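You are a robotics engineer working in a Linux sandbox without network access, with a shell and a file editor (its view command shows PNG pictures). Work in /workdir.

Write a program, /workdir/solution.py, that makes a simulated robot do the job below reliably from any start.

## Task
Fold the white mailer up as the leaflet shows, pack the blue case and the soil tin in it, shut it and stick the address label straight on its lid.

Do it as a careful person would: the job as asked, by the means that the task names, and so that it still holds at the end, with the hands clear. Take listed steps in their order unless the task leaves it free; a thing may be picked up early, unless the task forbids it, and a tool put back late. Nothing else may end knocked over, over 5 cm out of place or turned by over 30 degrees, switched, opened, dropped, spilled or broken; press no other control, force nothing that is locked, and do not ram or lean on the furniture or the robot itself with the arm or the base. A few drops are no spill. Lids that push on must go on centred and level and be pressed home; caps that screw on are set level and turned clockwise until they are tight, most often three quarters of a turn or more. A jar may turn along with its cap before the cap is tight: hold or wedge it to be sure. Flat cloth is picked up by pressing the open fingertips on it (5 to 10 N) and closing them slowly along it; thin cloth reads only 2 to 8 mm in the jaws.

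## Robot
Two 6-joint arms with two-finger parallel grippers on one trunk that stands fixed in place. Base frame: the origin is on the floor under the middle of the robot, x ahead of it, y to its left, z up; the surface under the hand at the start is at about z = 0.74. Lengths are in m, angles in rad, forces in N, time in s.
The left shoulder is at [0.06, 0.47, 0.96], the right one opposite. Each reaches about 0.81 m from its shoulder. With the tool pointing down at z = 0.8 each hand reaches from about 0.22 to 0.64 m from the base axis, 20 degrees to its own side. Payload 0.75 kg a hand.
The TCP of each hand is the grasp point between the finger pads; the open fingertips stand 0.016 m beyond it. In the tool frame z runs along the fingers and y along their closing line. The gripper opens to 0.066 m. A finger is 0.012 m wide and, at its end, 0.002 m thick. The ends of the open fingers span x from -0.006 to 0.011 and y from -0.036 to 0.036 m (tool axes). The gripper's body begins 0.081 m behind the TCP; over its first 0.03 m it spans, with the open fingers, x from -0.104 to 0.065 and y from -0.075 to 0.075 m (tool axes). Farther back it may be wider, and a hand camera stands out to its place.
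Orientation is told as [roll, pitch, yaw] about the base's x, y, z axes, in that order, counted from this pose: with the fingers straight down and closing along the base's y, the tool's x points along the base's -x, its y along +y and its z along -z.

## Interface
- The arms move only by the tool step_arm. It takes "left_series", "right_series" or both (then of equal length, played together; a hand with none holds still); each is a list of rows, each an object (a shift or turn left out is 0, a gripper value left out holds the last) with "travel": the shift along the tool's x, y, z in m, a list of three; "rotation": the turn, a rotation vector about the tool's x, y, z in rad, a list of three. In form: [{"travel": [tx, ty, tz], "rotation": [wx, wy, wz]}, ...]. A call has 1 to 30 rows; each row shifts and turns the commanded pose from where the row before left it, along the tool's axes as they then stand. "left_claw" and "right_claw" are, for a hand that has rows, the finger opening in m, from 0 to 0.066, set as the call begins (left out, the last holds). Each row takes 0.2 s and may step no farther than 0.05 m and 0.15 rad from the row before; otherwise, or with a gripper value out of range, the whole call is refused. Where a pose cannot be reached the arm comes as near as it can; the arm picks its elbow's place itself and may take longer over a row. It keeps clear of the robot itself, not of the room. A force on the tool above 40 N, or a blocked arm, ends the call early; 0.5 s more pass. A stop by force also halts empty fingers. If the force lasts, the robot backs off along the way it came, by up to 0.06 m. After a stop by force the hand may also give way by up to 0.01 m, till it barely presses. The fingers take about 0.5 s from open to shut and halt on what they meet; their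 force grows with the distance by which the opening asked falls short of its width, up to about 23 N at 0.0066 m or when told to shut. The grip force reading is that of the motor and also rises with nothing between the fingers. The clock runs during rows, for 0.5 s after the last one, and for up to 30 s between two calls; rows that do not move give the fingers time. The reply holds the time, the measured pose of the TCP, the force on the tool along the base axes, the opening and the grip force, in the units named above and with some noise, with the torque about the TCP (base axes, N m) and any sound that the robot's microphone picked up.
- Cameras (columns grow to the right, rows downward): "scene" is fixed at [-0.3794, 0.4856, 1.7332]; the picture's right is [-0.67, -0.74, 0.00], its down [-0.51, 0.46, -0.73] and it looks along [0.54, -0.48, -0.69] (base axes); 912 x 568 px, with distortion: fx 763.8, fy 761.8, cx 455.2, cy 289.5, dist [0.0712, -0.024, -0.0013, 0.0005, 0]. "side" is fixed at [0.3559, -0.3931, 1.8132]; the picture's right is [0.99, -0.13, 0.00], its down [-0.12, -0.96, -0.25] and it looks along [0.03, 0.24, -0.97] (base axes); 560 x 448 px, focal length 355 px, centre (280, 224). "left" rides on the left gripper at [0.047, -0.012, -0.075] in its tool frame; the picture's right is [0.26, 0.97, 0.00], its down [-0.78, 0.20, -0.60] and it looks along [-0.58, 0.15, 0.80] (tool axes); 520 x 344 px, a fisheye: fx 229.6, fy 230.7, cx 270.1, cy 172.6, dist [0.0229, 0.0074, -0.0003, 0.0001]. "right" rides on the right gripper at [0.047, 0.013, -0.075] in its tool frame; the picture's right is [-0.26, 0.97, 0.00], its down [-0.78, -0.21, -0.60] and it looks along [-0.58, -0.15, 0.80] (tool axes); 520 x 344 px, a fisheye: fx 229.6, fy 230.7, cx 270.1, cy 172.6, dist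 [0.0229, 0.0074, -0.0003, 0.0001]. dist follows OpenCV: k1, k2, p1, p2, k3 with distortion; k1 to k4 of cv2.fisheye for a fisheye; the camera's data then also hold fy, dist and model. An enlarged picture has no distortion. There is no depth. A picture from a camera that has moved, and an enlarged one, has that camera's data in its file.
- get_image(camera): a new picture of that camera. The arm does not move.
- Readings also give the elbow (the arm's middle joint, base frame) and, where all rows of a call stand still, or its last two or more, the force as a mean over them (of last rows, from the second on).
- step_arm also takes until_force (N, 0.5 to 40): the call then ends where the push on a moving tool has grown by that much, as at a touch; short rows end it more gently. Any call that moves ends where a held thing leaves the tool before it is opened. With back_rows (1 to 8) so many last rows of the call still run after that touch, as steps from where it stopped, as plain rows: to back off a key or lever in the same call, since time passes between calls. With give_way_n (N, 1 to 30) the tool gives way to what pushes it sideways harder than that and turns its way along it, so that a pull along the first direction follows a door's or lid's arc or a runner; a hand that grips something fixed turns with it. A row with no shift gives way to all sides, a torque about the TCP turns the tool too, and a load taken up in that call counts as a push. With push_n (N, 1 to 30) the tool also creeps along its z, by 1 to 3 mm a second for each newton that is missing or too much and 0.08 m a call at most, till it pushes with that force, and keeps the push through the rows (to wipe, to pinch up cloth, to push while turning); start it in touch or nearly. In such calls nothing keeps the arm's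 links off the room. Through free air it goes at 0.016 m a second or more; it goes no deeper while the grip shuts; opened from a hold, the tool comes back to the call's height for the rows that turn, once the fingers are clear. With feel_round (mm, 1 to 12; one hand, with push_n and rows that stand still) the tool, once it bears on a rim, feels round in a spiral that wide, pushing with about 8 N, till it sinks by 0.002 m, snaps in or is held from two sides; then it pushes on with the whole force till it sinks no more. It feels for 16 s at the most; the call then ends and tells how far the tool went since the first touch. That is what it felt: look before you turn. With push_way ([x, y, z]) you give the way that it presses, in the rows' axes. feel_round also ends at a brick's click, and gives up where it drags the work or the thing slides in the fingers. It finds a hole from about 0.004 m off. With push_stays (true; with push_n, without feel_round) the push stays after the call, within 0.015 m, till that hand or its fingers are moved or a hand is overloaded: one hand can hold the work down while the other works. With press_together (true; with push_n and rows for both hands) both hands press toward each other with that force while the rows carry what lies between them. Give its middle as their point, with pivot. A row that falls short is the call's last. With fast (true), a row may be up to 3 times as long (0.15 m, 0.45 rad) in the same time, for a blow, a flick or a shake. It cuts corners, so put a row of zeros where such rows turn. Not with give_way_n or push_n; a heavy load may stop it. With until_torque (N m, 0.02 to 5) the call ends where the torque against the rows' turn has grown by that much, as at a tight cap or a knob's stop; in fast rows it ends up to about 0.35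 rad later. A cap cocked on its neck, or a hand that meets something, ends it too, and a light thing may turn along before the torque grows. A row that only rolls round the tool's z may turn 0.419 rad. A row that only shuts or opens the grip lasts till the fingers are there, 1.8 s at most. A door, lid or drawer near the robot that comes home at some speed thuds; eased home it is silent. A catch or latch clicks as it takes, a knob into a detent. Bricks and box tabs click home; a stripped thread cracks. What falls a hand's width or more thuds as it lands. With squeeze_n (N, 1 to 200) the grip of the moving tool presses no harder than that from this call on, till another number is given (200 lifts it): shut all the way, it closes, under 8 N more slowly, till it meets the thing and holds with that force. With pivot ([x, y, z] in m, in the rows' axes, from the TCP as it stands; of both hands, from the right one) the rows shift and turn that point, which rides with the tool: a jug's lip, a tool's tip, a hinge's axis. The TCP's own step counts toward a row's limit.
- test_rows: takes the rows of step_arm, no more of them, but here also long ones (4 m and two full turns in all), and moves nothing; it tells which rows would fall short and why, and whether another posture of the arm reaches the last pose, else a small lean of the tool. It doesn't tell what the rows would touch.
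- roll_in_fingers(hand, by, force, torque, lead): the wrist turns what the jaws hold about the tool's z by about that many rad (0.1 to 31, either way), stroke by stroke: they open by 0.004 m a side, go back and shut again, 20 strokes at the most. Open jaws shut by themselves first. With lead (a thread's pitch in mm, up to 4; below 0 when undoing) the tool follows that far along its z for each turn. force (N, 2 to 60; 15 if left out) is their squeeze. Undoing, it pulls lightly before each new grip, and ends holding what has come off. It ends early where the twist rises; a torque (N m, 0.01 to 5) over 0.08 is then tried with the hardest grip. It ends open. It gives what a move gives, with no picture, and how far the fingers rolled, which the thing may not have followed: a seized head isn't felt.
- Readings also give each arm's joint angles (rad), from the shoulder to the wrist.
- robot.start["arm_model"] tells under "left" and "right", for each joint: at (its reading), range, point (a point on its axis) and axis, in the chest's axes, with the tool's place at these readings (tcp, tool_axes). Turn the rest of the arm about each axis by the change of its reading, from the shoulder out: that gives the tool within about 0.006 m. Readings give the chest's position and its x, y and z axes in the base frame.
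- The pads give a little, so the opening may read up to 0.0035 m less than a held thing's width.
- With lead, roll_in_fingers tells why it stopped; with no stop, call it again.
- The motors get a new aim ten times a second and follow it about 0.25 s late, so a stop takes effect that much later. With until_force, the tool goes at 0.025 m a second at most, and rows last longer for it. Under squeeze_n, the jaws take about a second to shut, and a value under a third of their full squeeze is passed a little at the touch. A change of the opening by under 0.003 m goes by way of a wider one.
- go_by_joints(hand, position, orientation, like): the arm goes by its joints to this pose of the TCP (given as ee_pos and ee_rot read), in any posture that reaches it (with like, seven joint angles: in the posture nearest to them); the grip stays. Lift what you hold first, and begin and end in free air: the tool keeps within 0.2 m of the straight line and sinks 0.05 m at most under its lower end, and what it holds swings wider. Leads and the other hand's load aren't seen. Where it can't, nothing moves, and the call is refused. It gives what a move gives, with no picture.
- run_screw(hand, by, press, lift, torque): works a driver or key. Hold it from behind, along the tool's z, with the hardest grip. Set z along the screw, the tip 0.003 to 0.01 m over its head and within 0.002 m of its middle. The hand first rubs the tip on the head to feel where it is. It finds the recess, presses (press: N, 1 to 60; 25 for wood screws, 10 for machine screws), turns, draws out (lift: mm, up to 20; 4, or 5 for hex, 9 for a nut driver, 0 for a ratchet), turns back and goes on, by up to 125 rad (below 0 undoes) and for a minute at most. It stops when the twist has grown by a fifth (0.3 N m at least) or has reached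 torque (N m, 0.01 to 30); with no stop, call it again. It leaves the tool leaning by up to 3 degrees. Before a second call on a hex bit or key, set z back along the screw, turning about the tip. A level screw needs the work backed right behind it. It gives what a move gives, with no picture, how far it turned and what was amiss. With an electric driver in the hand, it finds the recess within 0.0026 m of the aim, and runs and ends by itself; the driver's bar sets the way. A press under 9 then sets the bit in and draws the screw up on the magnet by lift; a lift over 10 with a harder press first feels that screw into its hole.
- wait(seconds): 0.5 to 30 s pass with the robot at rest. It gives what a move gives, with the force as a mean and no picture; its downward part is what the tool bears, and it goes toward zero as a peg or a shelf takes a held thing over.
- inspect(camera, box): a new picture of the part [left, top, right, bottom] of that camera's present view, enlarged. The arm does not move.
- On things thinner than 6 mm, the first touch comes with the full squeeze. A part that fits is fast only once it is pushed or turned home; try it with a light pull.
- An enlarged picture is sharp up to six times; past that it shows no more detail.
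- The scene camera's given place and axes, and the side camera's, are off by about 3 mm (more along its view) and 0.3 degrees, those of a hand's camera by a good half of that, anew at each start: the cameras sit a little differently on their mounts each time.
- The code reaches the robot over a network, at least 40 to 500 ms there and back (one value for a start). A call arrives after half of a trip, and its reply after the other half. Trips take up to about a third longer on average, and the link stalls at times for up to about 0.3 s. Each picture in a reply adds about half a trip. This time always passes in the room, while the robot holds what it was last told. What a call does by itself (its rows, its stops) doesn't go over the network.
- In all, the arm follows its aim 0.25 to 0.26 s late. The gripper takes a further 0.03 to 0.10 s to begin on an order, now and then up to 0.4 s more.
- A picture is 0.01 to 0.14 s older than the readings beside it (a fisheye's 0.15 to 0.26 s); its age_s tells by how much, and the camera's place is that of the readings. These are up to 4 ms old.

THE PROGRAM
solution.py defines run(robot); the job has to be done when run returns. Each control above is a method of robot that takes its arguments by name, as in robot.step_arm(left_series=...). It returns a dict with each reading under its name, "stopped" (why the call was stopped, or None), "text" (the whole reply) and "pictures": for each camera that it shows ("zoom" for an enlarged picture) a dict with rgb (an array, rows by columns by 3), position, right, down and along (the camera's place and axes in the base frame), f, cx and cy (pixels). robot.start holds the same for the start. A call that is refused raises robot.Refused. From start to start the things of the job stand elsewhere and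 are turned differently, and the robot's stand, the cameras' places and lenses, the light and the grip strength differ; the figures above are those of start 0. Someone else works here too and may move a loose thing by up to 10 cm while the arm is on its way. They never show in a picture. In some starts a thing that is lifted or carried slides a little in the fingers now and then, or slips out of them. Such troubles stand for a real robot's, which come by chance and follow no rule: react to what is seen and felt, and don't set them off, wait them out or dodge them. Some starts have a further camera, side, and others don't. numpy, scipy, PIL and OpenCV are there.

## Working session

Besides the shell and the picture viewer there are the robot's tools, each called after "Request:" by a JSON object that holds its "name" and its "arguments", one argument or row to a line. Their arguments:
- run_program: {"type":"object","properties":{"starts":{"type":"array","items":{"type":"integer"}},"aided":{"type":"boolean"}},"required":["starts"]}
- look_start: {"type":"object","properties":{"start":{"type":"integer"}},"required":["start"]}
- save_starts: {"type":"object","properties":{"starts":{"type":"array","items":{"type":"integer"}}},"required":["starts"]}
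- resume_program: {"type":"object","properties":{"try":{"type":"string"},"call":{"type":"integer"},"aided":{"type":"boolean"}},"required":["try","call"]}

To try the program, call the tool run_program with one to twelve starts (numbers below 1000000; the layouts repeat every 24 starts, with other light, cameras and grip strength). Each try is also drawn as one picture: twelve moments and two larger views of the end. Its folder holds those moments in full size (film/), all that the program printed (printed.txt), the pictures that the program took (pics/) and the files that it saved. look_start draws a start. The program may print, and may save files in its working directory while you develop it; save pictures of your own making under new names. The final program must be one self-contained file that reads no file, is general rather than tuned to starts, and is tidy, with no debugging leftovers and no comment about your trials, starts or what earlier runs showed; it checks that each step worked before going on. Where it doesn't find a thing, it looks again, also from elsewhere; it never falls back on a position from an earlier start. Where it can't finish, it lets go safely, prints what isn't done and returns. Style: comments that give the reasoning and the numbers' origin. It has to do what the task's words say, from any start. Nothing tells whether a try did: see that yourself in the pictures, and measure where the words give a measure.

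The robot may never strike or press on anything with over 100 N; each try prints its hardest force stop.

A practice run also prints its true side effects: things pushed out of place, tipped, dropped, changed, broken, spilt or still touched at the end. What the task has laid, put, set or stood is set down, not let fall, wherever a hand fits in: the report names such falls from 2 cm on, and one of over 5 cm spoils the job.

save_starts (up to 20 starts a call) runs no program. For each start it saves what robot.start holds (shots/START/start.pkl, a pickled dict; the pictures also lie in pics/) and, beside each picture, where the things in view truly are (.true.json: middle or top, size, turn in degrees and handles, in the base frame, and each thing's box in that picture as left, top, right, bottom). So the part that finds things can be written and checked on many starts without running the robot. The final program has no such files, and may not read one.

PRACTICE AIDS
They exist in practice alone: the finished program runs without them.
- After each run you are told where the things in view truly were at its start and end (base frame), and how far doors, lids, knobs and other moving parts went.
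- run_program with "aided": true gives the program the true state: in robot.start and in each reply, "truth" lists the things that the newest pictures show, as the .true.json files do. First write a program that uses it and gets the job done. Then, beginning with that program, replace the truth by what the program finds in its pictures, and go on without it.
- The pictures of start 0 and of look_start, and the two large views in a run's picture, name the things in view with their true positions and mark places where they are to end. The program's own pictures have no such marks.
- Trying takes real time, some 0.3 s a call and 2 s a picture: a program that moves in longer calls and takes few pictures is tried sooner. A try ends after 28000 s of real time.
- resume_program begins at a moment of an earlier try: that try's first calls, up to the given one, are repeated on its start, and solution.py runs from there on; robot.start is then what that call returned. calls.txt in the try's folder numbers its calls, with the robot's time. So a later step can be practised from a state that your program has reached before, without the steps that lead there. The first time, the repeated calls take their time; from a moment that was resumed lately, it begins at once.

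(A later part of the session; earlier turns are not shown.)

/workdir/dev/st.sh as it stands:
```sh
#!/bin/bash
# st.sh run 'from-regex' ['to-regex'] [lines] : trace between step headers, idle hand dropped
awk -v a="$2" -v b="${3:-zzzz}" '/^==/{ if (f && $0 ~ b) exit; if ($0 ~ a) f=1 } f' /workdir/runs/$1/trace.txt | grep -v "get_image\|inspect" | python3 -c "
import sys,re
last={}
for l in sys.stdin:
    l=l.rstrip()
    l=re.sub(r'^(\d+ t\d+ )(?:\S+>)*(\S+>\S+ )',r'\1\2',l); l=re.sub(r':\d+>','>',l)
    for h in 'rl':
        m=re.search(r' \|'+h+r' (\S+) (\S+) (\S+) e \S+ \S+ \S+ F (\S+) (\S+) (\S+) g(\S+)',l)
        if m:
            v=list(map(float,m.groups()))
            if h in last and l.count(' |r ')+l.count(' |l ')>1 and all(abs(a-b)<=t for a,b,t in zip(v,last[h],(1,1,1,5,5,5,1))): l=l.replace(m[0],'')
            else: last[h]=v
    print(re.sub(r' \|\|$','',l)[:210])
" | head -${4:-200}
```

Request:
{"name": "run_program", "arguments": {
  "starts": [17,12,2,16],
  "aided": true
}}

```text
start 17: the program ran to its end; ended at 1396 s after 800 calls; force stops 0; side effects: none; picture: runs/087_start17/film.png
truly, at the start (base frame, m): white mailer middle [0.307, -0.11, 0.741], turned -64.0 degrees; blue case middle [0.544, -0.471, 0.757], turned -123.0 degrees; white mailer inside top [0.31, -0.108, 0.743], turned -64.0 degrees; soil tin middle [0.478, -0.429, 0.757], turned -123.0 degrees; address label middle [0.301, 0.206, 0.815], turned -92.0 degrees; white mailer left outer wall middle [0.253, 0.0, 0.741], turned to -0.0 degrees (shut 90.0, open 0.0); white mailer left back ear middle [0.333, 0.032, 0.741], turned to 0.0 degrees (shut 90.0, open 0.0); white mailer left wall top middle [0.238, 0.029, 0.741], turned to 0.0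 degrees (shut 90.0, open 0.0); white mailer left inner wall middle [0.224, 0.057, 0.741], turned to 0.0 degrees (shut 90.0, open 0.0); white mailer back wall middle [0.386, -0.071, 0.741], turned to -0.0 degrees (shut 90.0, open 0.0); white mailer left front ear middle [0.178, -0.044, 0.741], turned to -0.0 degrees (shut 90.0, open 0.0); white mailer front wall middle [0.228, -0.149, 0.741], turned to 0.0 degrees (shut 90.0, open 0.0); white mailer left lid wing middle [0.419, 0.06, 0.741], turned to 0.0 degrees (shut 90.0, open 0.0); white mailer lid middle [0.463, -0.033, 0.741], turned to -0.0 degrees (shut 90.0, open 0.0); label feeder middle [0.341, 0.205, 0.777], turned -92.0 degrees; white mailer right outer wall middle [0.361, -0.22, 0.741], turned to -0.0 degrees (shut 90.0, open 0.0)
truly, at the end (base frame, m): white mailer middle [0.342, -0.024, 0.741], turned -82.0 degrees; white mailer inside top [0.346, -0.023, 0.743], turned -82.0 degrees; address label middle [0.342, -0.026, 0.799], turned -81.0 degrees; label feeder middle [0.341, 0.204, 0.777], turned -92.0 degrees; white mailer right wall top middle [0.355, -0.113, 0.8], turned to 81.1 degrees (shut 90.0, open 0.0); outgoing samples board middle [0.504, -0.445, 0.744], turned -123.0 degrees; white mailer right outer wall middle [0.356, -0.116, 0.771], turned to 89.6 degrees (shut 90.0, open 0.0); white mailer right inner wall middle [0.354, -0.109, 0.772], turned to 98.1 degrees (shut 90.0, open 0.0); white mailer right lid wing middle [0.355, -0.1, 0.777], turned to 103.0 degrees (shut 90.0, open 0.0); white mailer left wall top middle [0.328, 0.066, 0.8], turned to 84.4 degrees (shut 90.0, open 0.0); white mailer left outer wall middle [0.328, 0.069, 0.771], turned to 89.5 degrees (shut 90.0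, open 0.0); white mailer left inner wall middle [0.329, 0.062, 0.772], turned to 94.8 degrees (shut 90.0, open 0.0); white mailer left lid wing middle [0.332, 0.053, 0.776], turned to 102.3 degrees (shut 90.0, open 0.0); white mailer lid middle [0.344, -0.023, 0.797], turned to 92.9 degrees (shut 90.0, open 0.0); white mailer front wall middle [0.284, -0.032, 0.77], turned to 91.3 degrees (shut 90.0, open 0.0); white mailer tuck flap middle [0.287, -0.032, 0.77], turned to 86.5 degrees (shut 90.0, open 0.0)
truly, parts that move: white mailer left outer wall turns from 90 (shut) to 0 (open) degrees: -0 at the start, -0.2 to 90.5 on the way, 89.5 at the end; white mailer left back ear turns from 90 (shut) to 0 (open) degrees: 0 at the start, 0 to 165.6 on the way, 89.5 at the end; white mailer left wall top turns from 90 (shut) to 0 (open) degrees: 0 at the start, 0 to 95.8 on the way, 84.4 at the end; white mailer left inner wall turns from 90 (shut) to 0 (open) degrees: 0 at the start, 0 to 109.4 on the way, 94.8 at the end; white mailer back wall turns from 90 (shut) to 0 (open) degrees: -0 at the start, -0.3 to 89.3 on the way, 89.3 at the end; white mailer left front ear turns from 90 (shut) to 0 (open) degrees: -0 at the start, -11.6 to 149.7 on the way, 89.5 at the end; white mailer front wall turns from 90 (shut) to 0 (open) degrees: 0 at the start, 0 to 140.3 on the way, 91.3 at the end; white mailer left lid wing turns from 90 (shut) to 0 (open) degrees: 0 at the start, -2.7 to 172 on the way, 102.3 at the end
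== 105 t182 lift the right side wall #2
   LOOK 367 -51 -100 err [-1.2  0.5 -0.2] rO=89(90) lO=83(90) agree 186/215 cpu 0.7 WRONG
   LOOK 412 -26 -90 err [ 0.3  0.3 -0.2] BW=84(84) L=19(20) rW=98(104) lW=101(103) agree 163/180 cpu 0.7 WRONG
   LOOK 417 -27 -87 err [ 0.6  0.5 -0.2] L=90(99) agree 135/153 cpu 0.5 WRONG
== 775 t1340 square the walls #2
   LOOK 341 -23 -82 unsure err [0.6 1.  0. ] L=59(93) agree 101/168 cpu 1.3 WRONG
END calls 800 t 1396 pics 248 lO=90 lBE=90 lR=84 lI=95 BW=89 lFE=90 FW=91 lW=102 L=93 rO=90 rI=98 rR=81 rFE=90 rBE=90 rW=103 T=86

start 12: the program ran to its end; ended at 1451 s after 803 calls; force stops 0; side effects: none; picture: runs/087_start12/film.png
truly, at the start (base frame, m): white mailer middle [0.407, -0.028, 0.741], turned 160.0 degrees; blue case middle [0.292, -0.422, 0.757], turned 96.0 degrees; white mailer inside top [0.406, -0.032, 0.743], turned 160.0 degrees; soil tin middle [0.369, -0.414, 0.757], turned 96.0 degrees; address label middle [0.301, 0.312, 0.815], turned -89.0 degrees; outgoing samples board middle [0.339, -0.417, 0.744], turned 96.0 degrees; white mailer right wall top middle [0.261, 0.024, 0.741], turned to 0.0 degrees (shut 90.0, open 0.0); white mailer right outer wall middle [0.292, 0.013, 0.741], turned to -0.0 degrees (shut 90.0, open 0.0); white mailer tuck flap middle [0.321, -0.27, 0.741], turned to -0.0 degrees (shut 90.0, open 0.0); white mailer right inner wall middle [0.231, 0.034, 0.741], turned to 0.0 degrees (shut 90.0, open 0.0); white mailer right front ear middle [0.327, 0.092, 0.741], turned to -0.0 degrees (shut 90.0, open 0.0); white mailer left lid wing middle [0.445, -0.228, 0.741], turned to 0.0 degrees (shut 90.0, open 0.0); white mailer right back ear middle [0.269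, -0.071, 0.741], turned to 0.0 degrees (shut 90.0, open 0.0); white mailer front wall middle [0.436, 0.054, 0.741], turned to 0.0 degrees (shut 90.0, open 0.0); white mailer lid middle [0.348, -0.193, 0.741], turned to -0.0 degrees (shut 90.0, open 0.0); white mailer back wall middle [0.377, -0.111, 0.741], turned to -0.0 degrees (shut 90.0, open 0.0)
truly, at the end (base frame, m): white mailer middle [0.364, 0.093, 0.741], turned -88.0 degrees; white mailer inside top [0.368, 0.093, 0.743], turned -88.0 degrees; address label middle [0.366, 0.087, 0.799], turned -89.0 degrees; label feeder middle [0.341, 0.313, 0.777], turned -89.0 degrees; outgoing samples board middle [0.339, -0.417, 0.744], turned 96.0 degrees; white mailer left wall top middle [0.361, 0.183, 0.799], turned to 92.2 degrees (shut 90.0, open 0.0); white mailer left outer wall middle [0.361, 0.186, 0.771], turned to 89.5 degrees (shut 90.0, open 0.0); white mailer left inner wall middle [0.361, 0.179, 0.771], turned to 87.1 degrees (shut 90.0, open 0.0); white mailer left lid wing middle [0.363, 0.17, 0.776], turned to 102.4 degrees (shut 90.0, open 0.0); white mailer lid middle [0.366, 0.093, 0.797], turned to 92.9 degrees (shut 90.0, open 0.0); white mailer front wall middle [0.306, 0.091, 0.77], turned to 91.3 degrees (shut 90.0, open 0.0); white mailer tuck flap middle [0.309, 0.091, 0.77], turned to 86.5 degrees (shut 90.0, open 0.0); white mailer back wall middle [0.423, 0.095, 0.771], turned to 89.3 degrees (shut 90.0, open 0.0); white mailer right wall top middle [0.367, 0.003, 0.8], turned to 81.9 degrees (shut 90.0, open 0.0); white mailer right lid wing middle [0.369, 0.016, 0.776], turned to 103.0 degrees (shut 90.0, open 0.0); white mailer right outer wall middle [0.367, -0.001, 0.771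], turned to 89.6 degrees (shut 90.0, open 0.0)
truly, parts that move: white mailer right wall top turns from 90 (shut) to 0 (open) degrees: 0 at the start, 0 to 97.5 on the way, 81.9 at the end; white mailer right outer wall turns from 90 (shut) to 0 (open) degrees: -0 at the start, -0.2 to 90.6 on the way, 89.6 at the end; white mailer tuck flap turns from 90 (shut) to 0 (open) degrees: -0 at the start, -0 to 115.8 on the way, 86.5 at the end; white mailer right inner wall turns from 90 (shut) to 0 (open) degrees: 0 at the start, 0 to 110.9 on the way, 97.3 at the end; white mailer right front ear turns from 90 (shut) to 0 (open) degrees: -0 at the start, -13.1 to 150.1 on the way, 89.5 at the end; white mailer left lid wing turns from 90 (shut) to 0 (open) degrees: 0 at the start, -2.2 to 172 on the way, 102.4 at the end; white mailer right back ear turns from 90 (shut) to 0 (open) degrees: 0 at the start, 0 to 166.9 on the way, 89.5 at the end; white mailer front wall turns from 90 (shut) to 0 (open) degrees: 0 at the start, 0 to 141.1 on the way, 91.3 at the end
   LOOK 412 -31 -78 unsure err [ 0.6 -0.1 -0.2] L=52(93) agree 163/200 cpu 1.0 WRONG
   LOOK 352 -23 -100 err [ 1.5  9.2 -0.1] agree 84/106 cpu 0.4 WRONG
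   LOOK 359 -51 -108 unsure err [  0.7 -13.   -3.6] agree 38/76 cpu 0.4 WRONG
== 753 t1347 square the walls #2
   LOOK 361 80 -90 unsure err [  4.3 -10.4  -0. ] agree 103/166 cpu 1.0 WRONG
END calls 803 t 1451 pics 258 rR=82 rO=90 T=86 rI=97 rFE=90 lW=102 rBE=90 FW=91 L=93 BW=89 rW=103 lBE=90 lO=90 lR=92 lI=87 lFE=90

start 2: the program ran to its end; ended at 1492 s after 700 calls; force stops 0; side effects: none; picture: runs/087_start2/film.png
truly, at the start (base frame, m): white mailer middle [0.312, -0.183, 0.741], turned -88.0 degrees; blue case middle [0.51, -0.519, 0.757], turned -162.0 degrees; white mailer inside top [0.316, -0.183, 0.743], turned -88.0 degrees; soil tin middle [0.486, -0.445, 0.757], turned -162.0 degrees; address label middle [0.337, 0.205, 0.815], turned -96.0 degrees; white mailer left inner wall middle [0.307, 0.004, 0.741], turned to 0.0 degrees (shut 90.0, open 0.0); white mailer left wall top middle [0.308, -0.028, 0.741], turned to 0.0 degrees (shut 90.0, open 0.0); white mailer left outer wall middle [0.309, -0.06, 0.741], turned to -0.0 degrees (shut 90.0, open 0.0); white mailer left front ear middle [0.222, -0.069, 0.741], turned to -0.0 degrees (shut 90.0, open 0.0); white mailer left back ear middle [0.395, -0.064, 0.741], turned to 0.0 degrees (shut 90.0, open 0.0); label feeder middle [0.378, 0.201, 0.777], turned -96.0 degrees; white mailer front wall middle [0.225, -0.185, 0.741], turned to 0.0 degrees (shut 90.0, open 0.0); white mailer right inner wall middle [0.318, -0.369, 0.741], turned to 0.0 degrees (shut 90.0, open 0.0); white mailer left lid wing middle [0.485, -0.074, 0.741], turned to 0.0 degrees (shut 90.0, open 0.0); white mailer back wall middle [0.401, -0.18, 0.741], turned to -0.0 degrees (shut 90.0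, open 0.0); white mailer right wall top middle [0.317, -0.338, 0.741], turned to 0.0 degrees (shut 90.0, open 0.0)
truly, at the end (base frame, m): white mailer middle [0.344, 0.003, 0.741], turned -80.0 degrees; blue case middle [0.33, -0.003, 0.752], turned -79.0 degrees; white mailer inside top [0.348, 0.004, 0.743], turned -80.0 degrees; address label middle [0.345, 0.003, 0.799], turned -79.0 degrees; label feeder middle [0.378, 0.201, 0.777], turned -96.0 degrees; outgoing samples board middle [0.495, -0.474, 0.744], turned -162.0 degrees; white mailer left wall top middle [0.329, 0.092, 0.8], turned to 81.5 degrees (shut 90.0, open 0.0); white mailer right wall top middle [0.359, -0.086, 0.8], turned to 83.4 degrees (shut 90.0, open 0.0); white mailer left back ear middle [0.362, 0.098, 0.77], turned to 89.5 degrees (shut 90.0, open 0.0); white mailer left outer wall middle [0.329, 0.095, 0.771], turned to 89.6 degrees (shut 90.0, open 0.0); white mailer right front ear middle [0.327, -0.091, 0.769], turned to 89.5 degrees (shut 90.0, open 0.0); white mailer left inner wall middle [0.33, 0.088, 0.772], turned to 97.7 degrees (shut 90.0, open 0.0); white mailer right outer wall middle [0.36, -0.089, 0.771], turned to 89.6 degrees (shut 90.0, open 0.0); white mailer left lid wing middle [0.333, 0.08, 0.776], turned to 102.6 degrees (shut 90.0, open 0.0); white mailer left front ear middle [0.297, 0.087, 0.769], turned to 89.5 degrees (shut 90.0, open 0.0); white mailer right inner wall middle [0.359, -0.082, 0.772], turned to 95.9 degrees (shut 90.0, open 0.0)
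truly, parts that move: white mailer left inner wall turns from 90 (shut) to 0 (open) degrees: 0 at the start, 0 to 109.7 on the way, 97.7 at the end; white mailer left wall top turns from 90 (shut) to 0 (open) degrees: 0 at the start, 0 to 92.6 on the way, 81.5 at the end; white mailer left outer wall turns from 90 (shut) to 0 (open) degrees: -0 at the start, -0.1 to 91.3 on the way, 89.6 at the end; white mailer left front ear turns from 90 (shut) to 0 (open) degrees: -0 at the start, -12.3 to 149.6 on the way, 89.5 at the end; white mailer left back ear turns from 90 (shut) to 0 (open) degrees: 0 at the start, 0 to 164.6 on the way, 89.5 at the end; white mailer front wall turns from 90 (shut) to 0 (open) degrees: 0 at the start, 0 to 140.7 on the way, 91.3 at the end; white mailer right inner wall turns from 90 (shut) to 0 (open) degrees: 0 at the start, 0 to 110.8 on the way, 95.9 at the end; white mailer left lid wing turns from 90 (shut) to 0 (open) degrees: 0 at the start, -2.9 to 172 on the way, 102.6 at the end
Trying again to lift the left back ear: the edge slipped from the fingertip.
-- REFUSED go_by_joints ['roll_first:1369', 'roll:1331', 'tuck_in:1309', 'take_aim:951'] it found no way there; nothing moved
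-- REFUSED go_by_joints ['roll_first:1369', 'roll:1331', 'tuck_in:1309', 'take_aim:951'] it found no way there; nothing moved
   LOOK 408 -4 -99 err [-1.8  1.3 -0.1] L=91(98) agree 173/189 cpu 0.5 WRONG
   LOOK 349 0 -77 err [ 2.8 -1.6  4.2] agree 55/79 cpu 0.2 WRONG
== 681 t1448 square the walls #2
END calls 698 t 1492 pics 191 lI=98 lR=82 lO=90 lFE=90 lBE=90 FW=91 rI=96 lW=103 BW=89 rR=83 rO=90 rBE=90 rFE=90 rW=100 L=93 T=86

start 16: the program ran to its end; ended at 1151 s after 770 calls; force stops 0; side effects: none; picture: runs/087_start16/film.png
truly, at the start (base frame, m): white mailer middle [0.481, 0.073, 0.741], turned 81.0 degrees; blue case middle [0.359, -0.322, 0.757], turned 69.0 degrees; white mailer inside top [0.477, 0.073, 0.743], turned 81.0 degrees; soil tin middle [0.432, -0.35, 0.757], turned 69.0 degrees; address label middle [0.369, 0.362, 0.815], turned -111.0 degrees; white mailer left back ear middle [0.378, -0.029, 0.741], turned to 0.0 degrees (shut 90.0, open 0.0); white mailer left inner wall middle [0.453, -0.112, 0.741], turned to 0.0 degrees (shut 90.0, open 0.0); white mailer left lid wing middle [0.292, -0.003, 0.741], turned to 0.0 degrees (shut 90.0, open 0.0); white mailer left wall top middle [0.457, -0.08, 0.741], turned to 0.0 degrees (shut 90.0, open 0.0); white mailer left outer wall middle [0.462, -0.048, 0.741], turned to -0.0 degrees (shut 90.0, open 0.0); white mailer lid middle [0.309, 0.099, 0.741], turned to -0.0 degrees (shut 90.0, open 0.0); white mailer tuck flap middle [0.227, 0.112, 0.741], turned to -0.0 degrees (shut 90.0, open 0.0); outgoing samples board middle [0.404, -0.339, 0.744], turned 69.0 degrees; white mailer back wall middle [0.394, 0.086, 0.741], turned to -0.0 degrees (shut 90.0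, open 0.0); white mailer left front ear middle [0.549, -0.055, 0.741], turned to -0.0 degrees (shut 90.0, open 0.0); white mailer right lid wing middle [0.323, 0.202, 0.741], turned to 0.0 degrees (shut 90.0, open 0.0)
truly, at the end (base frame, m): white mailer middle [0.415, 0.011, 0.741], turned -83.0 degrees; blue case middle [0.401, 0.008, 0.752], turned 100.0 degrees; white mailer inside top [0.419, 0.011, 0.743], turned -83.0 degrees; soil tin middle [0.446, -0.007, 0.752], turned 124.0 degrees; address label middle [0.419, 0.012, 0.799], turned -81.0 degrees; label feeder middle [0.407, 0.348, 0.777], turned -111.0 degrees; outgoing samples board middle [0.404, -0.339, 0.744], turned 69.0 degrees; white mailer left wall top middle [0.404, 0.1, 0.8], turned to 79.0 degrees (shut 90.0, open 0.0); white mailer left outer wall middle [0.404, 0.103, 0.771], turned to 89.6 degrees (shut 90.0, open 0.0); white mailer left front ear middle [0.372, 0.096, 0.769], turned to 89.5 degrees (shut 90.0, open 0.0); white mailer right wall top middle [0.427, -0.079, 0.8], turned to 81.9 degrees (shut 90.0, open 0.0); white mailer left inner wall middle [0.405, 0.096, 0.772], turned to 100.2 degrees (shut 90.0, open 0.0); white mailer right front ear middle [0.395, -0.083, 0.769], turned to 89.5 degrees (shut 90.0, open 0.0); white mailer left back ear middle [0.437, 0.104, 0.77], turned to 89.5 degrees (shut 90.0, open 0.0); white mailer left lid wing middle [0.408, 0.088, 0.776], turned to 102.1 degrees (shut 90.0, open 0.0); white mailer right outer wall middle [0.427, -0.082, 0.771], turned to 89.6 degrees (shut 90.0, open 0.0)
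truly, parts that move: white mailer left back ear turns from 90 (shut) to 0 (open) degrees: 0 at the start, 0 to 168.4 on the way, 89.5 at the end; white mailer left inner wall turns from 90 (shut) to 0 (open) degrees: 0 at the start, -0.1 to 110.9 on the way, 100.2 at the end; white mailer left lid wing turns from 90 (shut) to 0 (open) degrees: 0 at the start, -2.4 to 172 on the way, 102.1 at the end; white mailer left wall top turns from 90 (shut) to 0 (open) degrees: 0 at the start, 0 to 92.3 on the way, 79 at the end; white mailer left outer wall turns from 90 (shut) to 0 (open) degrees: -0 at the start, -0.1 to 90.9 on the way, 89.6 at the end; white mailer lid turns from 90 (shut) to 0 (open) degrees: -0 at the start, -1.4 to 98.9 on the way, 92.9 at the end; white mailer tuck flap turns from 90 (shut) to 0 (open) degrees: -0 at the start, -0.5 to 115.9 on the way, 86.5 at the end; white mailer back wall turns from 90 (shut) to 0 (open) degrees: -0 at the start, -0.3 to 89.3 on the way, 89.3 at the end
== 750 t1112 square the walls #2
END calls 770 t 1151 pics 241 lBE=90 lI=100 lW=102 lR=79 lO=90 L=93 T=86 BW=89 lFE=90 rW=103 rBE=90 rI=97 rR=82 rO=90 FW=91 rFE=90
```

```bash
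cd /workdir; for r in 17 12 2; do echo "#### $r"; dev/st.sh 087_start$r 'shut the lid' 'zzz' 400 | grep -E "^==|LOOK|SETBACK|FIND|>>|box" | cut -c1-170 | tail -48; done
```

```text
#### 17
   LOOK 411 -26 -90 err [-0.7 -0.7 -0.1] agree 131/148 cpu 0.3
595 t1052 shut:1605 |r -12 -47 71 e 3 4 -2 F 0 -4 1 g0.0 |l -35 33 79 e -3 1 -2 F 1 4 7 g0.0 || box 413 -25 -89 L=75
597 t1055 shut:1610 |r -15 -57 62 e 0 1 0 F -3 2 -1 g0.0 |l -31 21 63 e 1 -5 -5 F 1 1 12 g0.0 || box 417 -27 -87 L=99 T=80
   LOOK 417 -27 -87 err [ 0.6  0.5 -0.2] L=90(99) agree 135/153 cpu 0.5 WRONG
== 603 t1065 square the walls
   LOOK 416 -28 -87 err [-0.1 -0.8 -0.2] agree 126/141 cpu 0.4
613 t1099 slide>drag:1906 |r 89 -128 49 e 4 -17 -13 F -1 3 -2 g0.0 |l -87 -152 45 e -5 -20 -17 F 3 2 -2 g0.0 || box 421 -22 -87
   LOOK 421 -24 -87 unsure err [ 1.1 -1.5  0. ] agree 324/402 cpu 3.4
   LOOK 421 -24 -87 err [ 0.8 -1.6  0.1] agree 118/152 cpu 0.4
   LOOK 421 -24 -87 err [ 1.1 -1.3  0.1] agree 124/167 cpu 0.3
   LOOK 421 -25 -87 err [ 0.6 -2.3  0. ] agree 149/197 cpu 0.4
   LOOK 420 -24 -87 err [-0.2 -1.1  0. ] agree 127/142 cpu 0.4
644 t1132 slide>drag:1906 |r 94 -133 49 e 5 -17 -13 F -2 2 -2 g0.0 |l -81 -156 46 e -4 -20 -16 F 1 1 -2 g0.0 || box 423 -20 -87
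   LOOK 423 -22 -86 unsure err [ 1.2 -1.4  0.2] agree 325/401 cpu 2.9
   LOOK 423 -22 -86 err [ 0.9 -1.4  0.1] agree 117/155 cpu 0.4
   LOOK 424 -22 -86 err [ 1.4 -1.3  0.2] agree 124/164 cpu 0.5
   LOOK 423 -23 -86 err [ 0.7 -2.3  0. ] agree 149/197 cpu 0.4
   LOOK 422 -22 -86 err [-0.2 -1.4  0.1] agree 126/140 cpu 0.3
675 t1163 slide>drag:1906 |r 93 -121 62 e 4 -2 0 F 0 5 8 g0.0 |l -77 -141 64 e 0 -3 2 F 0 5 10 g0.0 || box 332 -29 -80
   LOOK 330 -30 -80 err [-0.4 -0.6  0. ] agree 122/139 cpu 0.3
679 t1166 slide>drag:1916 |r 85 -41 122 e -2 -2 0 F -1 0 -2 g0.0 |l -81 -41 124 e 3 -2 1 F -1 0 -2 g0.0 || box 330 -29 -80
   LOOK 329 -31 -80 err [ 0.1 -1.2 -0. ] agree 143/154 cpu 0.4
== 684 t1172 slid to 329 -31 -80 cpu 24
   LOOK 329 -32 -80 err [ 0.2 -2.4  0.1] agree 132/147 cpu 0.4
695 t1193 square_up:1624 |r 0 -67 46 e 0 0 1 F 3 -12 4 g0.0 |l -1 67 44 e -1 0 -1 F 2 12 -2 g0.0 || box 329 -28 -79 BW=89 FW=91 L=92 T=87
696 t1195 square_up:1626 |r -2 -84 48 e -2 1 1 F -2 2 -2 g0.0 |l -1 88 48 e -1 3 1 F -4 -2 1 g0.0 || box 330 -30 -79
   LOOK 330 -30 -79 err [ 0.9  0.  -0.1] L=95(92) agree 98/136 cpu 0.4
== 701 t1206 stick the label on
   FIND address label [301. 206.  75.] err [1.1 0.5 0. ] yaw 0
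   LOOK 331 -33 -79 unsure err [ 1.7 -3.1 -0.4] agree 133/207 cpu 1.2
727 t1247 lay_label:1675 |l -20 -36 67 e 0 0 0 F 2 1 -2 g10.1 || box 330 -28 -79
   LOOK 330 -28 -79 err [1.3 0.  0.3] agree 39/51 cpu 0.1
== 733 t1264 wipe the label down
   LOOK 330 -31 -79 err [ 0.8 -2.7  0.2] agree 172/210 cpu 0.5
747 t1290 wipe_label:1700 |r 89 -1 59 e 1 -1 0 F 3 -1 18 g0.0 |l -35 5 60 e 2 0 0 F 5 0 4 g0.0 || box 330 -25 -79
749 t1294 wipe_label:1700 |l 35 23 61 e -4 5 0 F -4 -1 2 g0.0 || box 332 -26 -80 L=94 rI=97 rR=82 T=85
751 t1297 wipe_label:1700 |l -35 18 61 e 2 -1 0 F 7 0 4 g0.0 || box 332 -24 -80
753 t1300 wipe_label:1700 |l 35 37 61 e -4 5 0 F -8 0 6 g0.0 || box 335 -26 -81 BW=87
755 t1304 wipe_label:1700 |l -35 30 61 e 2 -2 1 F 5 0 5 g0.0 || box 334 -23 -81
757 t1307 wipe_label:1700 |l 35 49 61 e -4 5 0 F -7 -1 4 g0.0 || box 337 -25 -83 BW=85 L=97 T=82
759 t1310 wipe_label:1700 |l -35 43 62 e 2 -1 1 F 5 0 4 g0.0 || box 336 -23 -82
   LOOK 341 -24 -82 err [ 6.4 -0.1  0.1] agree 69/91 cpu 0.2
== 775 t1340 square the walls #2
   LOOK 340 -26 -82 err [ 5.9 -2.   0.1] agree 111/135 cpu 0.4
786 t1364 square_up:1624 |r 2 -68 45 e 2 -1 0 F 4 -12 4 g0.0 |l 0 67 42 e 0 0 -3 F 0 11 -3 g0.0 || box 340 -22 -81 BW=89 L=93 T=87
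787 t1366 square_up:1626 |r 1 -84 47 e 1 1 0 F -2 3 -3 g0.0 |l -1 89 47 e -1 4 0 F -4 -4 1 g0.0 || box 342 -24 -82
   LOOK 341 -23 -82 unsure err [0.6 1.  0. ] L=59(93) agree 101/168 cpu 1.3 WRONG
   LOOK 341 -24 -82 err [ 0.4  0.  -0.3] L=95(93) agree 289/316 cpu 0.6
#### 12
== 592 t1041 shut the lid
   LOOK 409 -30 -81 err [ 0.1 -1.5 -0.3] agree 172/215 cpu 0.4
606 t1071 shut:1605 |r -9 -49 59 e 6 4 -1 F 0 -4 1 g0.0 |l -32 28 74 e 0 -1 -3 F 1 4 8 g0.0 || box 411 -27 -80 L=83
607 t1073 shut:1610 |r -13 -60 64 e 2 -1 2 F -2 3 -1 g0.0 |l -32 20 63 e 0 -6 -4 F 1 0 13 g0.0 || box 413 -26 -79 T=80 L=99
   LOOK 413 -28 -79 err [ 0.8  0.2 -0.3] L=95(99) agree 99/132 cpu 0.4
== 613 t1083 square the walls
   LOOK 412 -28 -79 err [-0.3  0.4 -0. ] agree 140/183 cpu 0.3
623 t1101 square_up:1624 |r 2 -67 47 e 2 0 2 F 4 -13 3 g0.0 |l -1 67 44 e -1 0 -1 F 3 13 -2 g0.0 || box 413 -25 -77 tilt1 T=86 FW=91 L=93 BW=89
624 t1103 square_up:1626 |r 0 -84 48 e 0 1 1 F -1 2 -1 g0.0 |l 0 84 47 e 0 -1 0 F -6 -4 0 g0.0 || box 412 -29 -78
   LOOK 412 -31 -78 unsure err [ 0.6 -0.1 -0.2] L=52(93) agree 163/200 cpu 1.0 WRONG
   LOOK 411 -31 -78 err [ 0.4 -0.5 -0.2] L=95(93?) agree 420/518 cpu 0.7
== 635 t1124 stick the label on
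   LOOK 411 -34 -78 err [ 0.1 -3.  -0.1] agree 137/165 cpu 0.4
646 t1160 slide>drag:1906 |r 49 -126 62 e 0 -3 0 F 1 5 7 g0.0 |l -110 -65 63 e -2 -3 1 F 4 4 7 g0.0 || box 353 -25 -99 lI=92
   LOOK 354 -18 -98 unsure err [ 1.9  9.  -0.3] agree 74/100 cpu 1.2
650 t1164 slide>drag:1915 |r 108 -51 60 e 2 -7 -2 F -2 3 5 g0.0 |l -68 -38 62 e -7 -2 0 F -10 -5 21 g0.0 || box 351 -29 -100 lR=94 lI=86
   LOOK 352 -23 -100 err [ 1.5  9.2 -0.1] agree 84/106 cpu 0.4 WRONG
654 t1168 slide>drag:1915 |r 111 -51 59 e 1 -11 -3 F -4 2 3 g0.0 |l -67 -36 62 e -9 0 0 F -12 -5 21 g0.0 || box 350 -35 -101
   LOOK 351 -28 -101 err [ 2.1  8.9 -0.2] agree 84/108 cpu 0.3
   LOOK 351 -29 -101 err [2.1 8.7 0.1] agree 97/113 cpu 0.4
== 663 t1177 slid to 351 -29 -101 cpu 12
   FIND address label [299.5 312.5  75. ] err [-0.5  2.4  0. ] yaw 1
   LOOK 349 -42 -101 unsure err [-0.3 -4.4 -0.6] agree 93/150 cpu 1.1
   LOOK 349 -35 -101 unsure err [ 0.3  1.1 -0.4] agree 272/347 cpu 2.5
   LOOK 350 -36 -100 err [ 0.4 -0.   0.4] agree 234/305 cpu 0.4
== 705 t1249 wipe the label down
   LOOK 349 -36 -101 unsure err [-0.2  0.5 -0.2] agree 135/207 cpu 1.1
720 t1282 wipe_label:1700 |r 89 -1 62 e 1 -1 0 F 1 -1 14 g0.0 |l -35 4 60 e 2 -2 0 F 5 2 2 g0.0 || box 351 -32 -101
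726 t1292 wipe_label:1700 |l 33 37 62 e -6 5 1 F -8 -3 5 g0.0 || box 355 -34 -103
730 t1299 wipe_label:1700 |l 34 49 62 e -5 5 1 F -5 -2 3 g0.0 || box 358 -35 -105
732 t1303 wipe_label:1700 |l -34 41 61 e 3 -3 0 F 3 0 3 g0.0 || box 358 -34 -104 rR=81
734 t1306 wipe_label:1700 |l 37 -7 60 e -2 0 -1 F -6 -3 3 g0.0 || box 358 -35 -104
   LOOK 359 -51 -108 unsure err [  0.7 -13.   -3.6] agree 38/76 cpu 0.4 WRONG
   LOOK 362 -39 -104 unsure err [ 4.2 -1.3 -0.4] agree 195/276 cpu 1.2
== 753 t1347 square the walls #2
   LOOK 364 -30 -104 err [ 6.4  7.8 -0.2] agree 82/108 cpu 0.4
765 t1383 slide>drag:1906 |r -24 -48 57 e 0 1 0 F 7 0 8 g0.0 |l -194 -87 59 e -7 1 0 F 4 3 8 g0.0 || box 360 84 -91
   LOOK 364 82 -92 unsure err [ 4.9 -0.8 -0.6] agree 71/109 cpu 1.3
769 t1387 slide>drag:1915 |r 71 -38 58 e 1 3 0 F 7 -2 8 g0.0 |l -104 -44 59 e -6 4 -1 F 4 4 8 g0.0 || box 359 91 -90
   LOOK 362 89 -90 unsure err [ 4.6 -0.2 -0.4] agree 75/113 cpu 0.8
   LOOK 362 90 -90 unsure err [ 4.3  0.1 -0.3] agree 67/101 cpu 1.0
== 778 t1398 slid to 362 90 -90 cpu 12
   LOOK 361 80 -90 unsure err [  4.3 -10.4  -0. ] agree 103/166 cpu 1.0 WRONG
789 t1421 square_up:1624 |r 1 -65 47 e 1 2 2 F 7 -12 2 g0.0 |l -2 67 43 e -2 0 -2 F 1 12 -2 g0.0 || box 363 95 -87 T=86 L=93 BW=89
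790 t1423 square_up:1626 |r 0 -85 47 e 0 0 0 F -4 1 -1 g0.0 |l -1 86 47 e -1 1 0 F -2 -3 1 g0.0 || box 364 93 -88
   LOOK 364 91 -88 unsure err [ 0.7  0.4 -0.1] L=95(93) agree 151/204 cpu 1.3
   LOOK 364 91 -88 err [ 0.8 -0.  -0.2] L=95(93) agree 320/404 cpu 0.8
#### 2
== 543 t1142 shut the lid
   LOOK 404 -3 -102 err [-2.3  0.4  0.3] agree 124/143 cpu 0.4
559 t1179 shut:1605 |r -11 -44 61 e 4 8 -1 F 0 -3 0 g0.0 |l -34 31 76 e -2 0 -2 F 1 6 3 g0.0 || box 406 -5 -100 L=81
560 t1180 shut:1610 |r -14 -57 63 e 1 1 -1 F -3 0 -1 g0.0 |l -33 24 64 e -1 -4 -4 F -1 0 13 g0.0 || box 406 -5 -99 L=99 T=80
   LOOK 408 -4 -99 err [-1.8  1.3 -0.1] L=91(98) agree 173/189 cpu 0.5 WRONG
== 566 t1192 square the walls
   LOOK 408 -3 -99 err [-2.1  2.5  0. ] agree 97/114 cpu 0.5
578 t1233 slide>drag:1906 |r 102 -76 63 e 2 -2 1 F -2 5 9 g0.0 |l -60 -129 64 e 0 -1 2 F -1 5 9 g0.0 || box 340 1 -81
   LOOK 340 -1 -80 err [-3.4 -0.9  1.1] agree 81/95 cpu 0.4
582 t1237 slide>drag:1916 |r 84 -41 123 e -1 -1 0 F -1 0 -1 g0.0 |l -84 -40 125 e 1 -4 1 F 1 0 -2 g0.0 || box 337 0 -81
   LOOK 338 0 -81 err [-2.7 -0.1  0.5] agree 104/120 cpu 0.3
== 587 t1245 slid to 338 0 -81 cpu 14
   LOOK 338 1 -81 err [-3.   1.2 -0. ] agree 90/117 cpu 0.3
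597 t1268 square_up:1624 |r 1 -65 45 e 1 2 0 F 2 -11 1 g0.0 |l 1 66 44 e 1 -1 -1 F 3 12 -2 g0.0 || box 337 -2 -78 FW=91 BW=89 L=92 T=88
   LOOK 339 -2 -79 err [-2.   0.6 -0.1] L=95(92) agree 78/85 cpu 0.4
== 603 t1282 stick the label on
   FIND address label [338.5 204.5  75. ] err [-2.3 -0.2  0. ] yaw -0
   LOOK 340 -4 -79 unsure err [-1.1 -1.3  0.1] agree 99/152 cpu 1.1
628 t1330 lay_label>press:1069 |r 23 0 60 e 1 0 0 F 3 -2 10 g0.0 || box 337 -2 -79
   LOOK 338 0 -78 unsure err [-1.9  0.6  0.7] agree 34/50 cpu 0.3
   LOOK 339 -1 -80 err [-1.1  0.3 -0.8] agree 192/244 cpu 0.5
== 640 t1358 wipe the label down
   LOOK 338 -1 -79 err [-1.7  0.4  0.5] agree 148/178 cpu 0.4
653 t1390 wipe_label:1700 |l -36 3 60 e 1 -3 0 F 3 -1 2 g0.0 || box 337 0 -79
655 t1394 wipe_label:1700 |r 90 0 62 e 2 0 0 F 5 -4 21 g0.0 |l 37 22 61 e -2 3 0 F -7 -1 5 g0.0 || box 339 0 -80 L=94
659 t1402 wipe_label:1700 |l 38 34 62 e -1 2 1 F -6 -1 4 g0.0 || box 340 0 -81
661 t1406 wipe_label:1700 |l -36 29 62 e 1 -3 1 F 5 -1 3 g0.0 || box 340 2 -80
663 t1410 wipe_label:1700 |l 37 50 63 e -2 6 2 F -8 -1 8 g0.0 || box 343 1 -82 BW=87 L=95 T=84
   LOOK 349 0 -77 err [ 2.8 -1.6  4.2] agree 55/79 cpu 0.2 WRONG
== 681 t1448 square the walls #2
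683 t1463 approach>fly:943 |l 1 85 102 e 1 0 2 F -2 -2 0 g0.0 || box 342 2 -82
   LOOK 346 4 -81 err [0.2 1.6 0.9] agree 99/138 cpu 0.3
690 t1473 square_up:1624 |r 1 -67 47 e 1 0 2 F 3 -12 2 g0.0 |l 0 66 43 e 0 -1 -2 F 1 11 -4 g0.0 || box 343 5 -80 BW=89 L=93 T=86
691 t1474 square_up:1626 |r 1 -86 44 e 1 -1 -3 F -2 2 -2 g0.0 |l -1 87 47 e -1 2 0 F -3 -4 0 g0.0 || box 344 3 -80
   LOOK 346 4 -80 err [-1.9  0.8  0.1] L=95(93) agree 78/95 cpu 0.3
```

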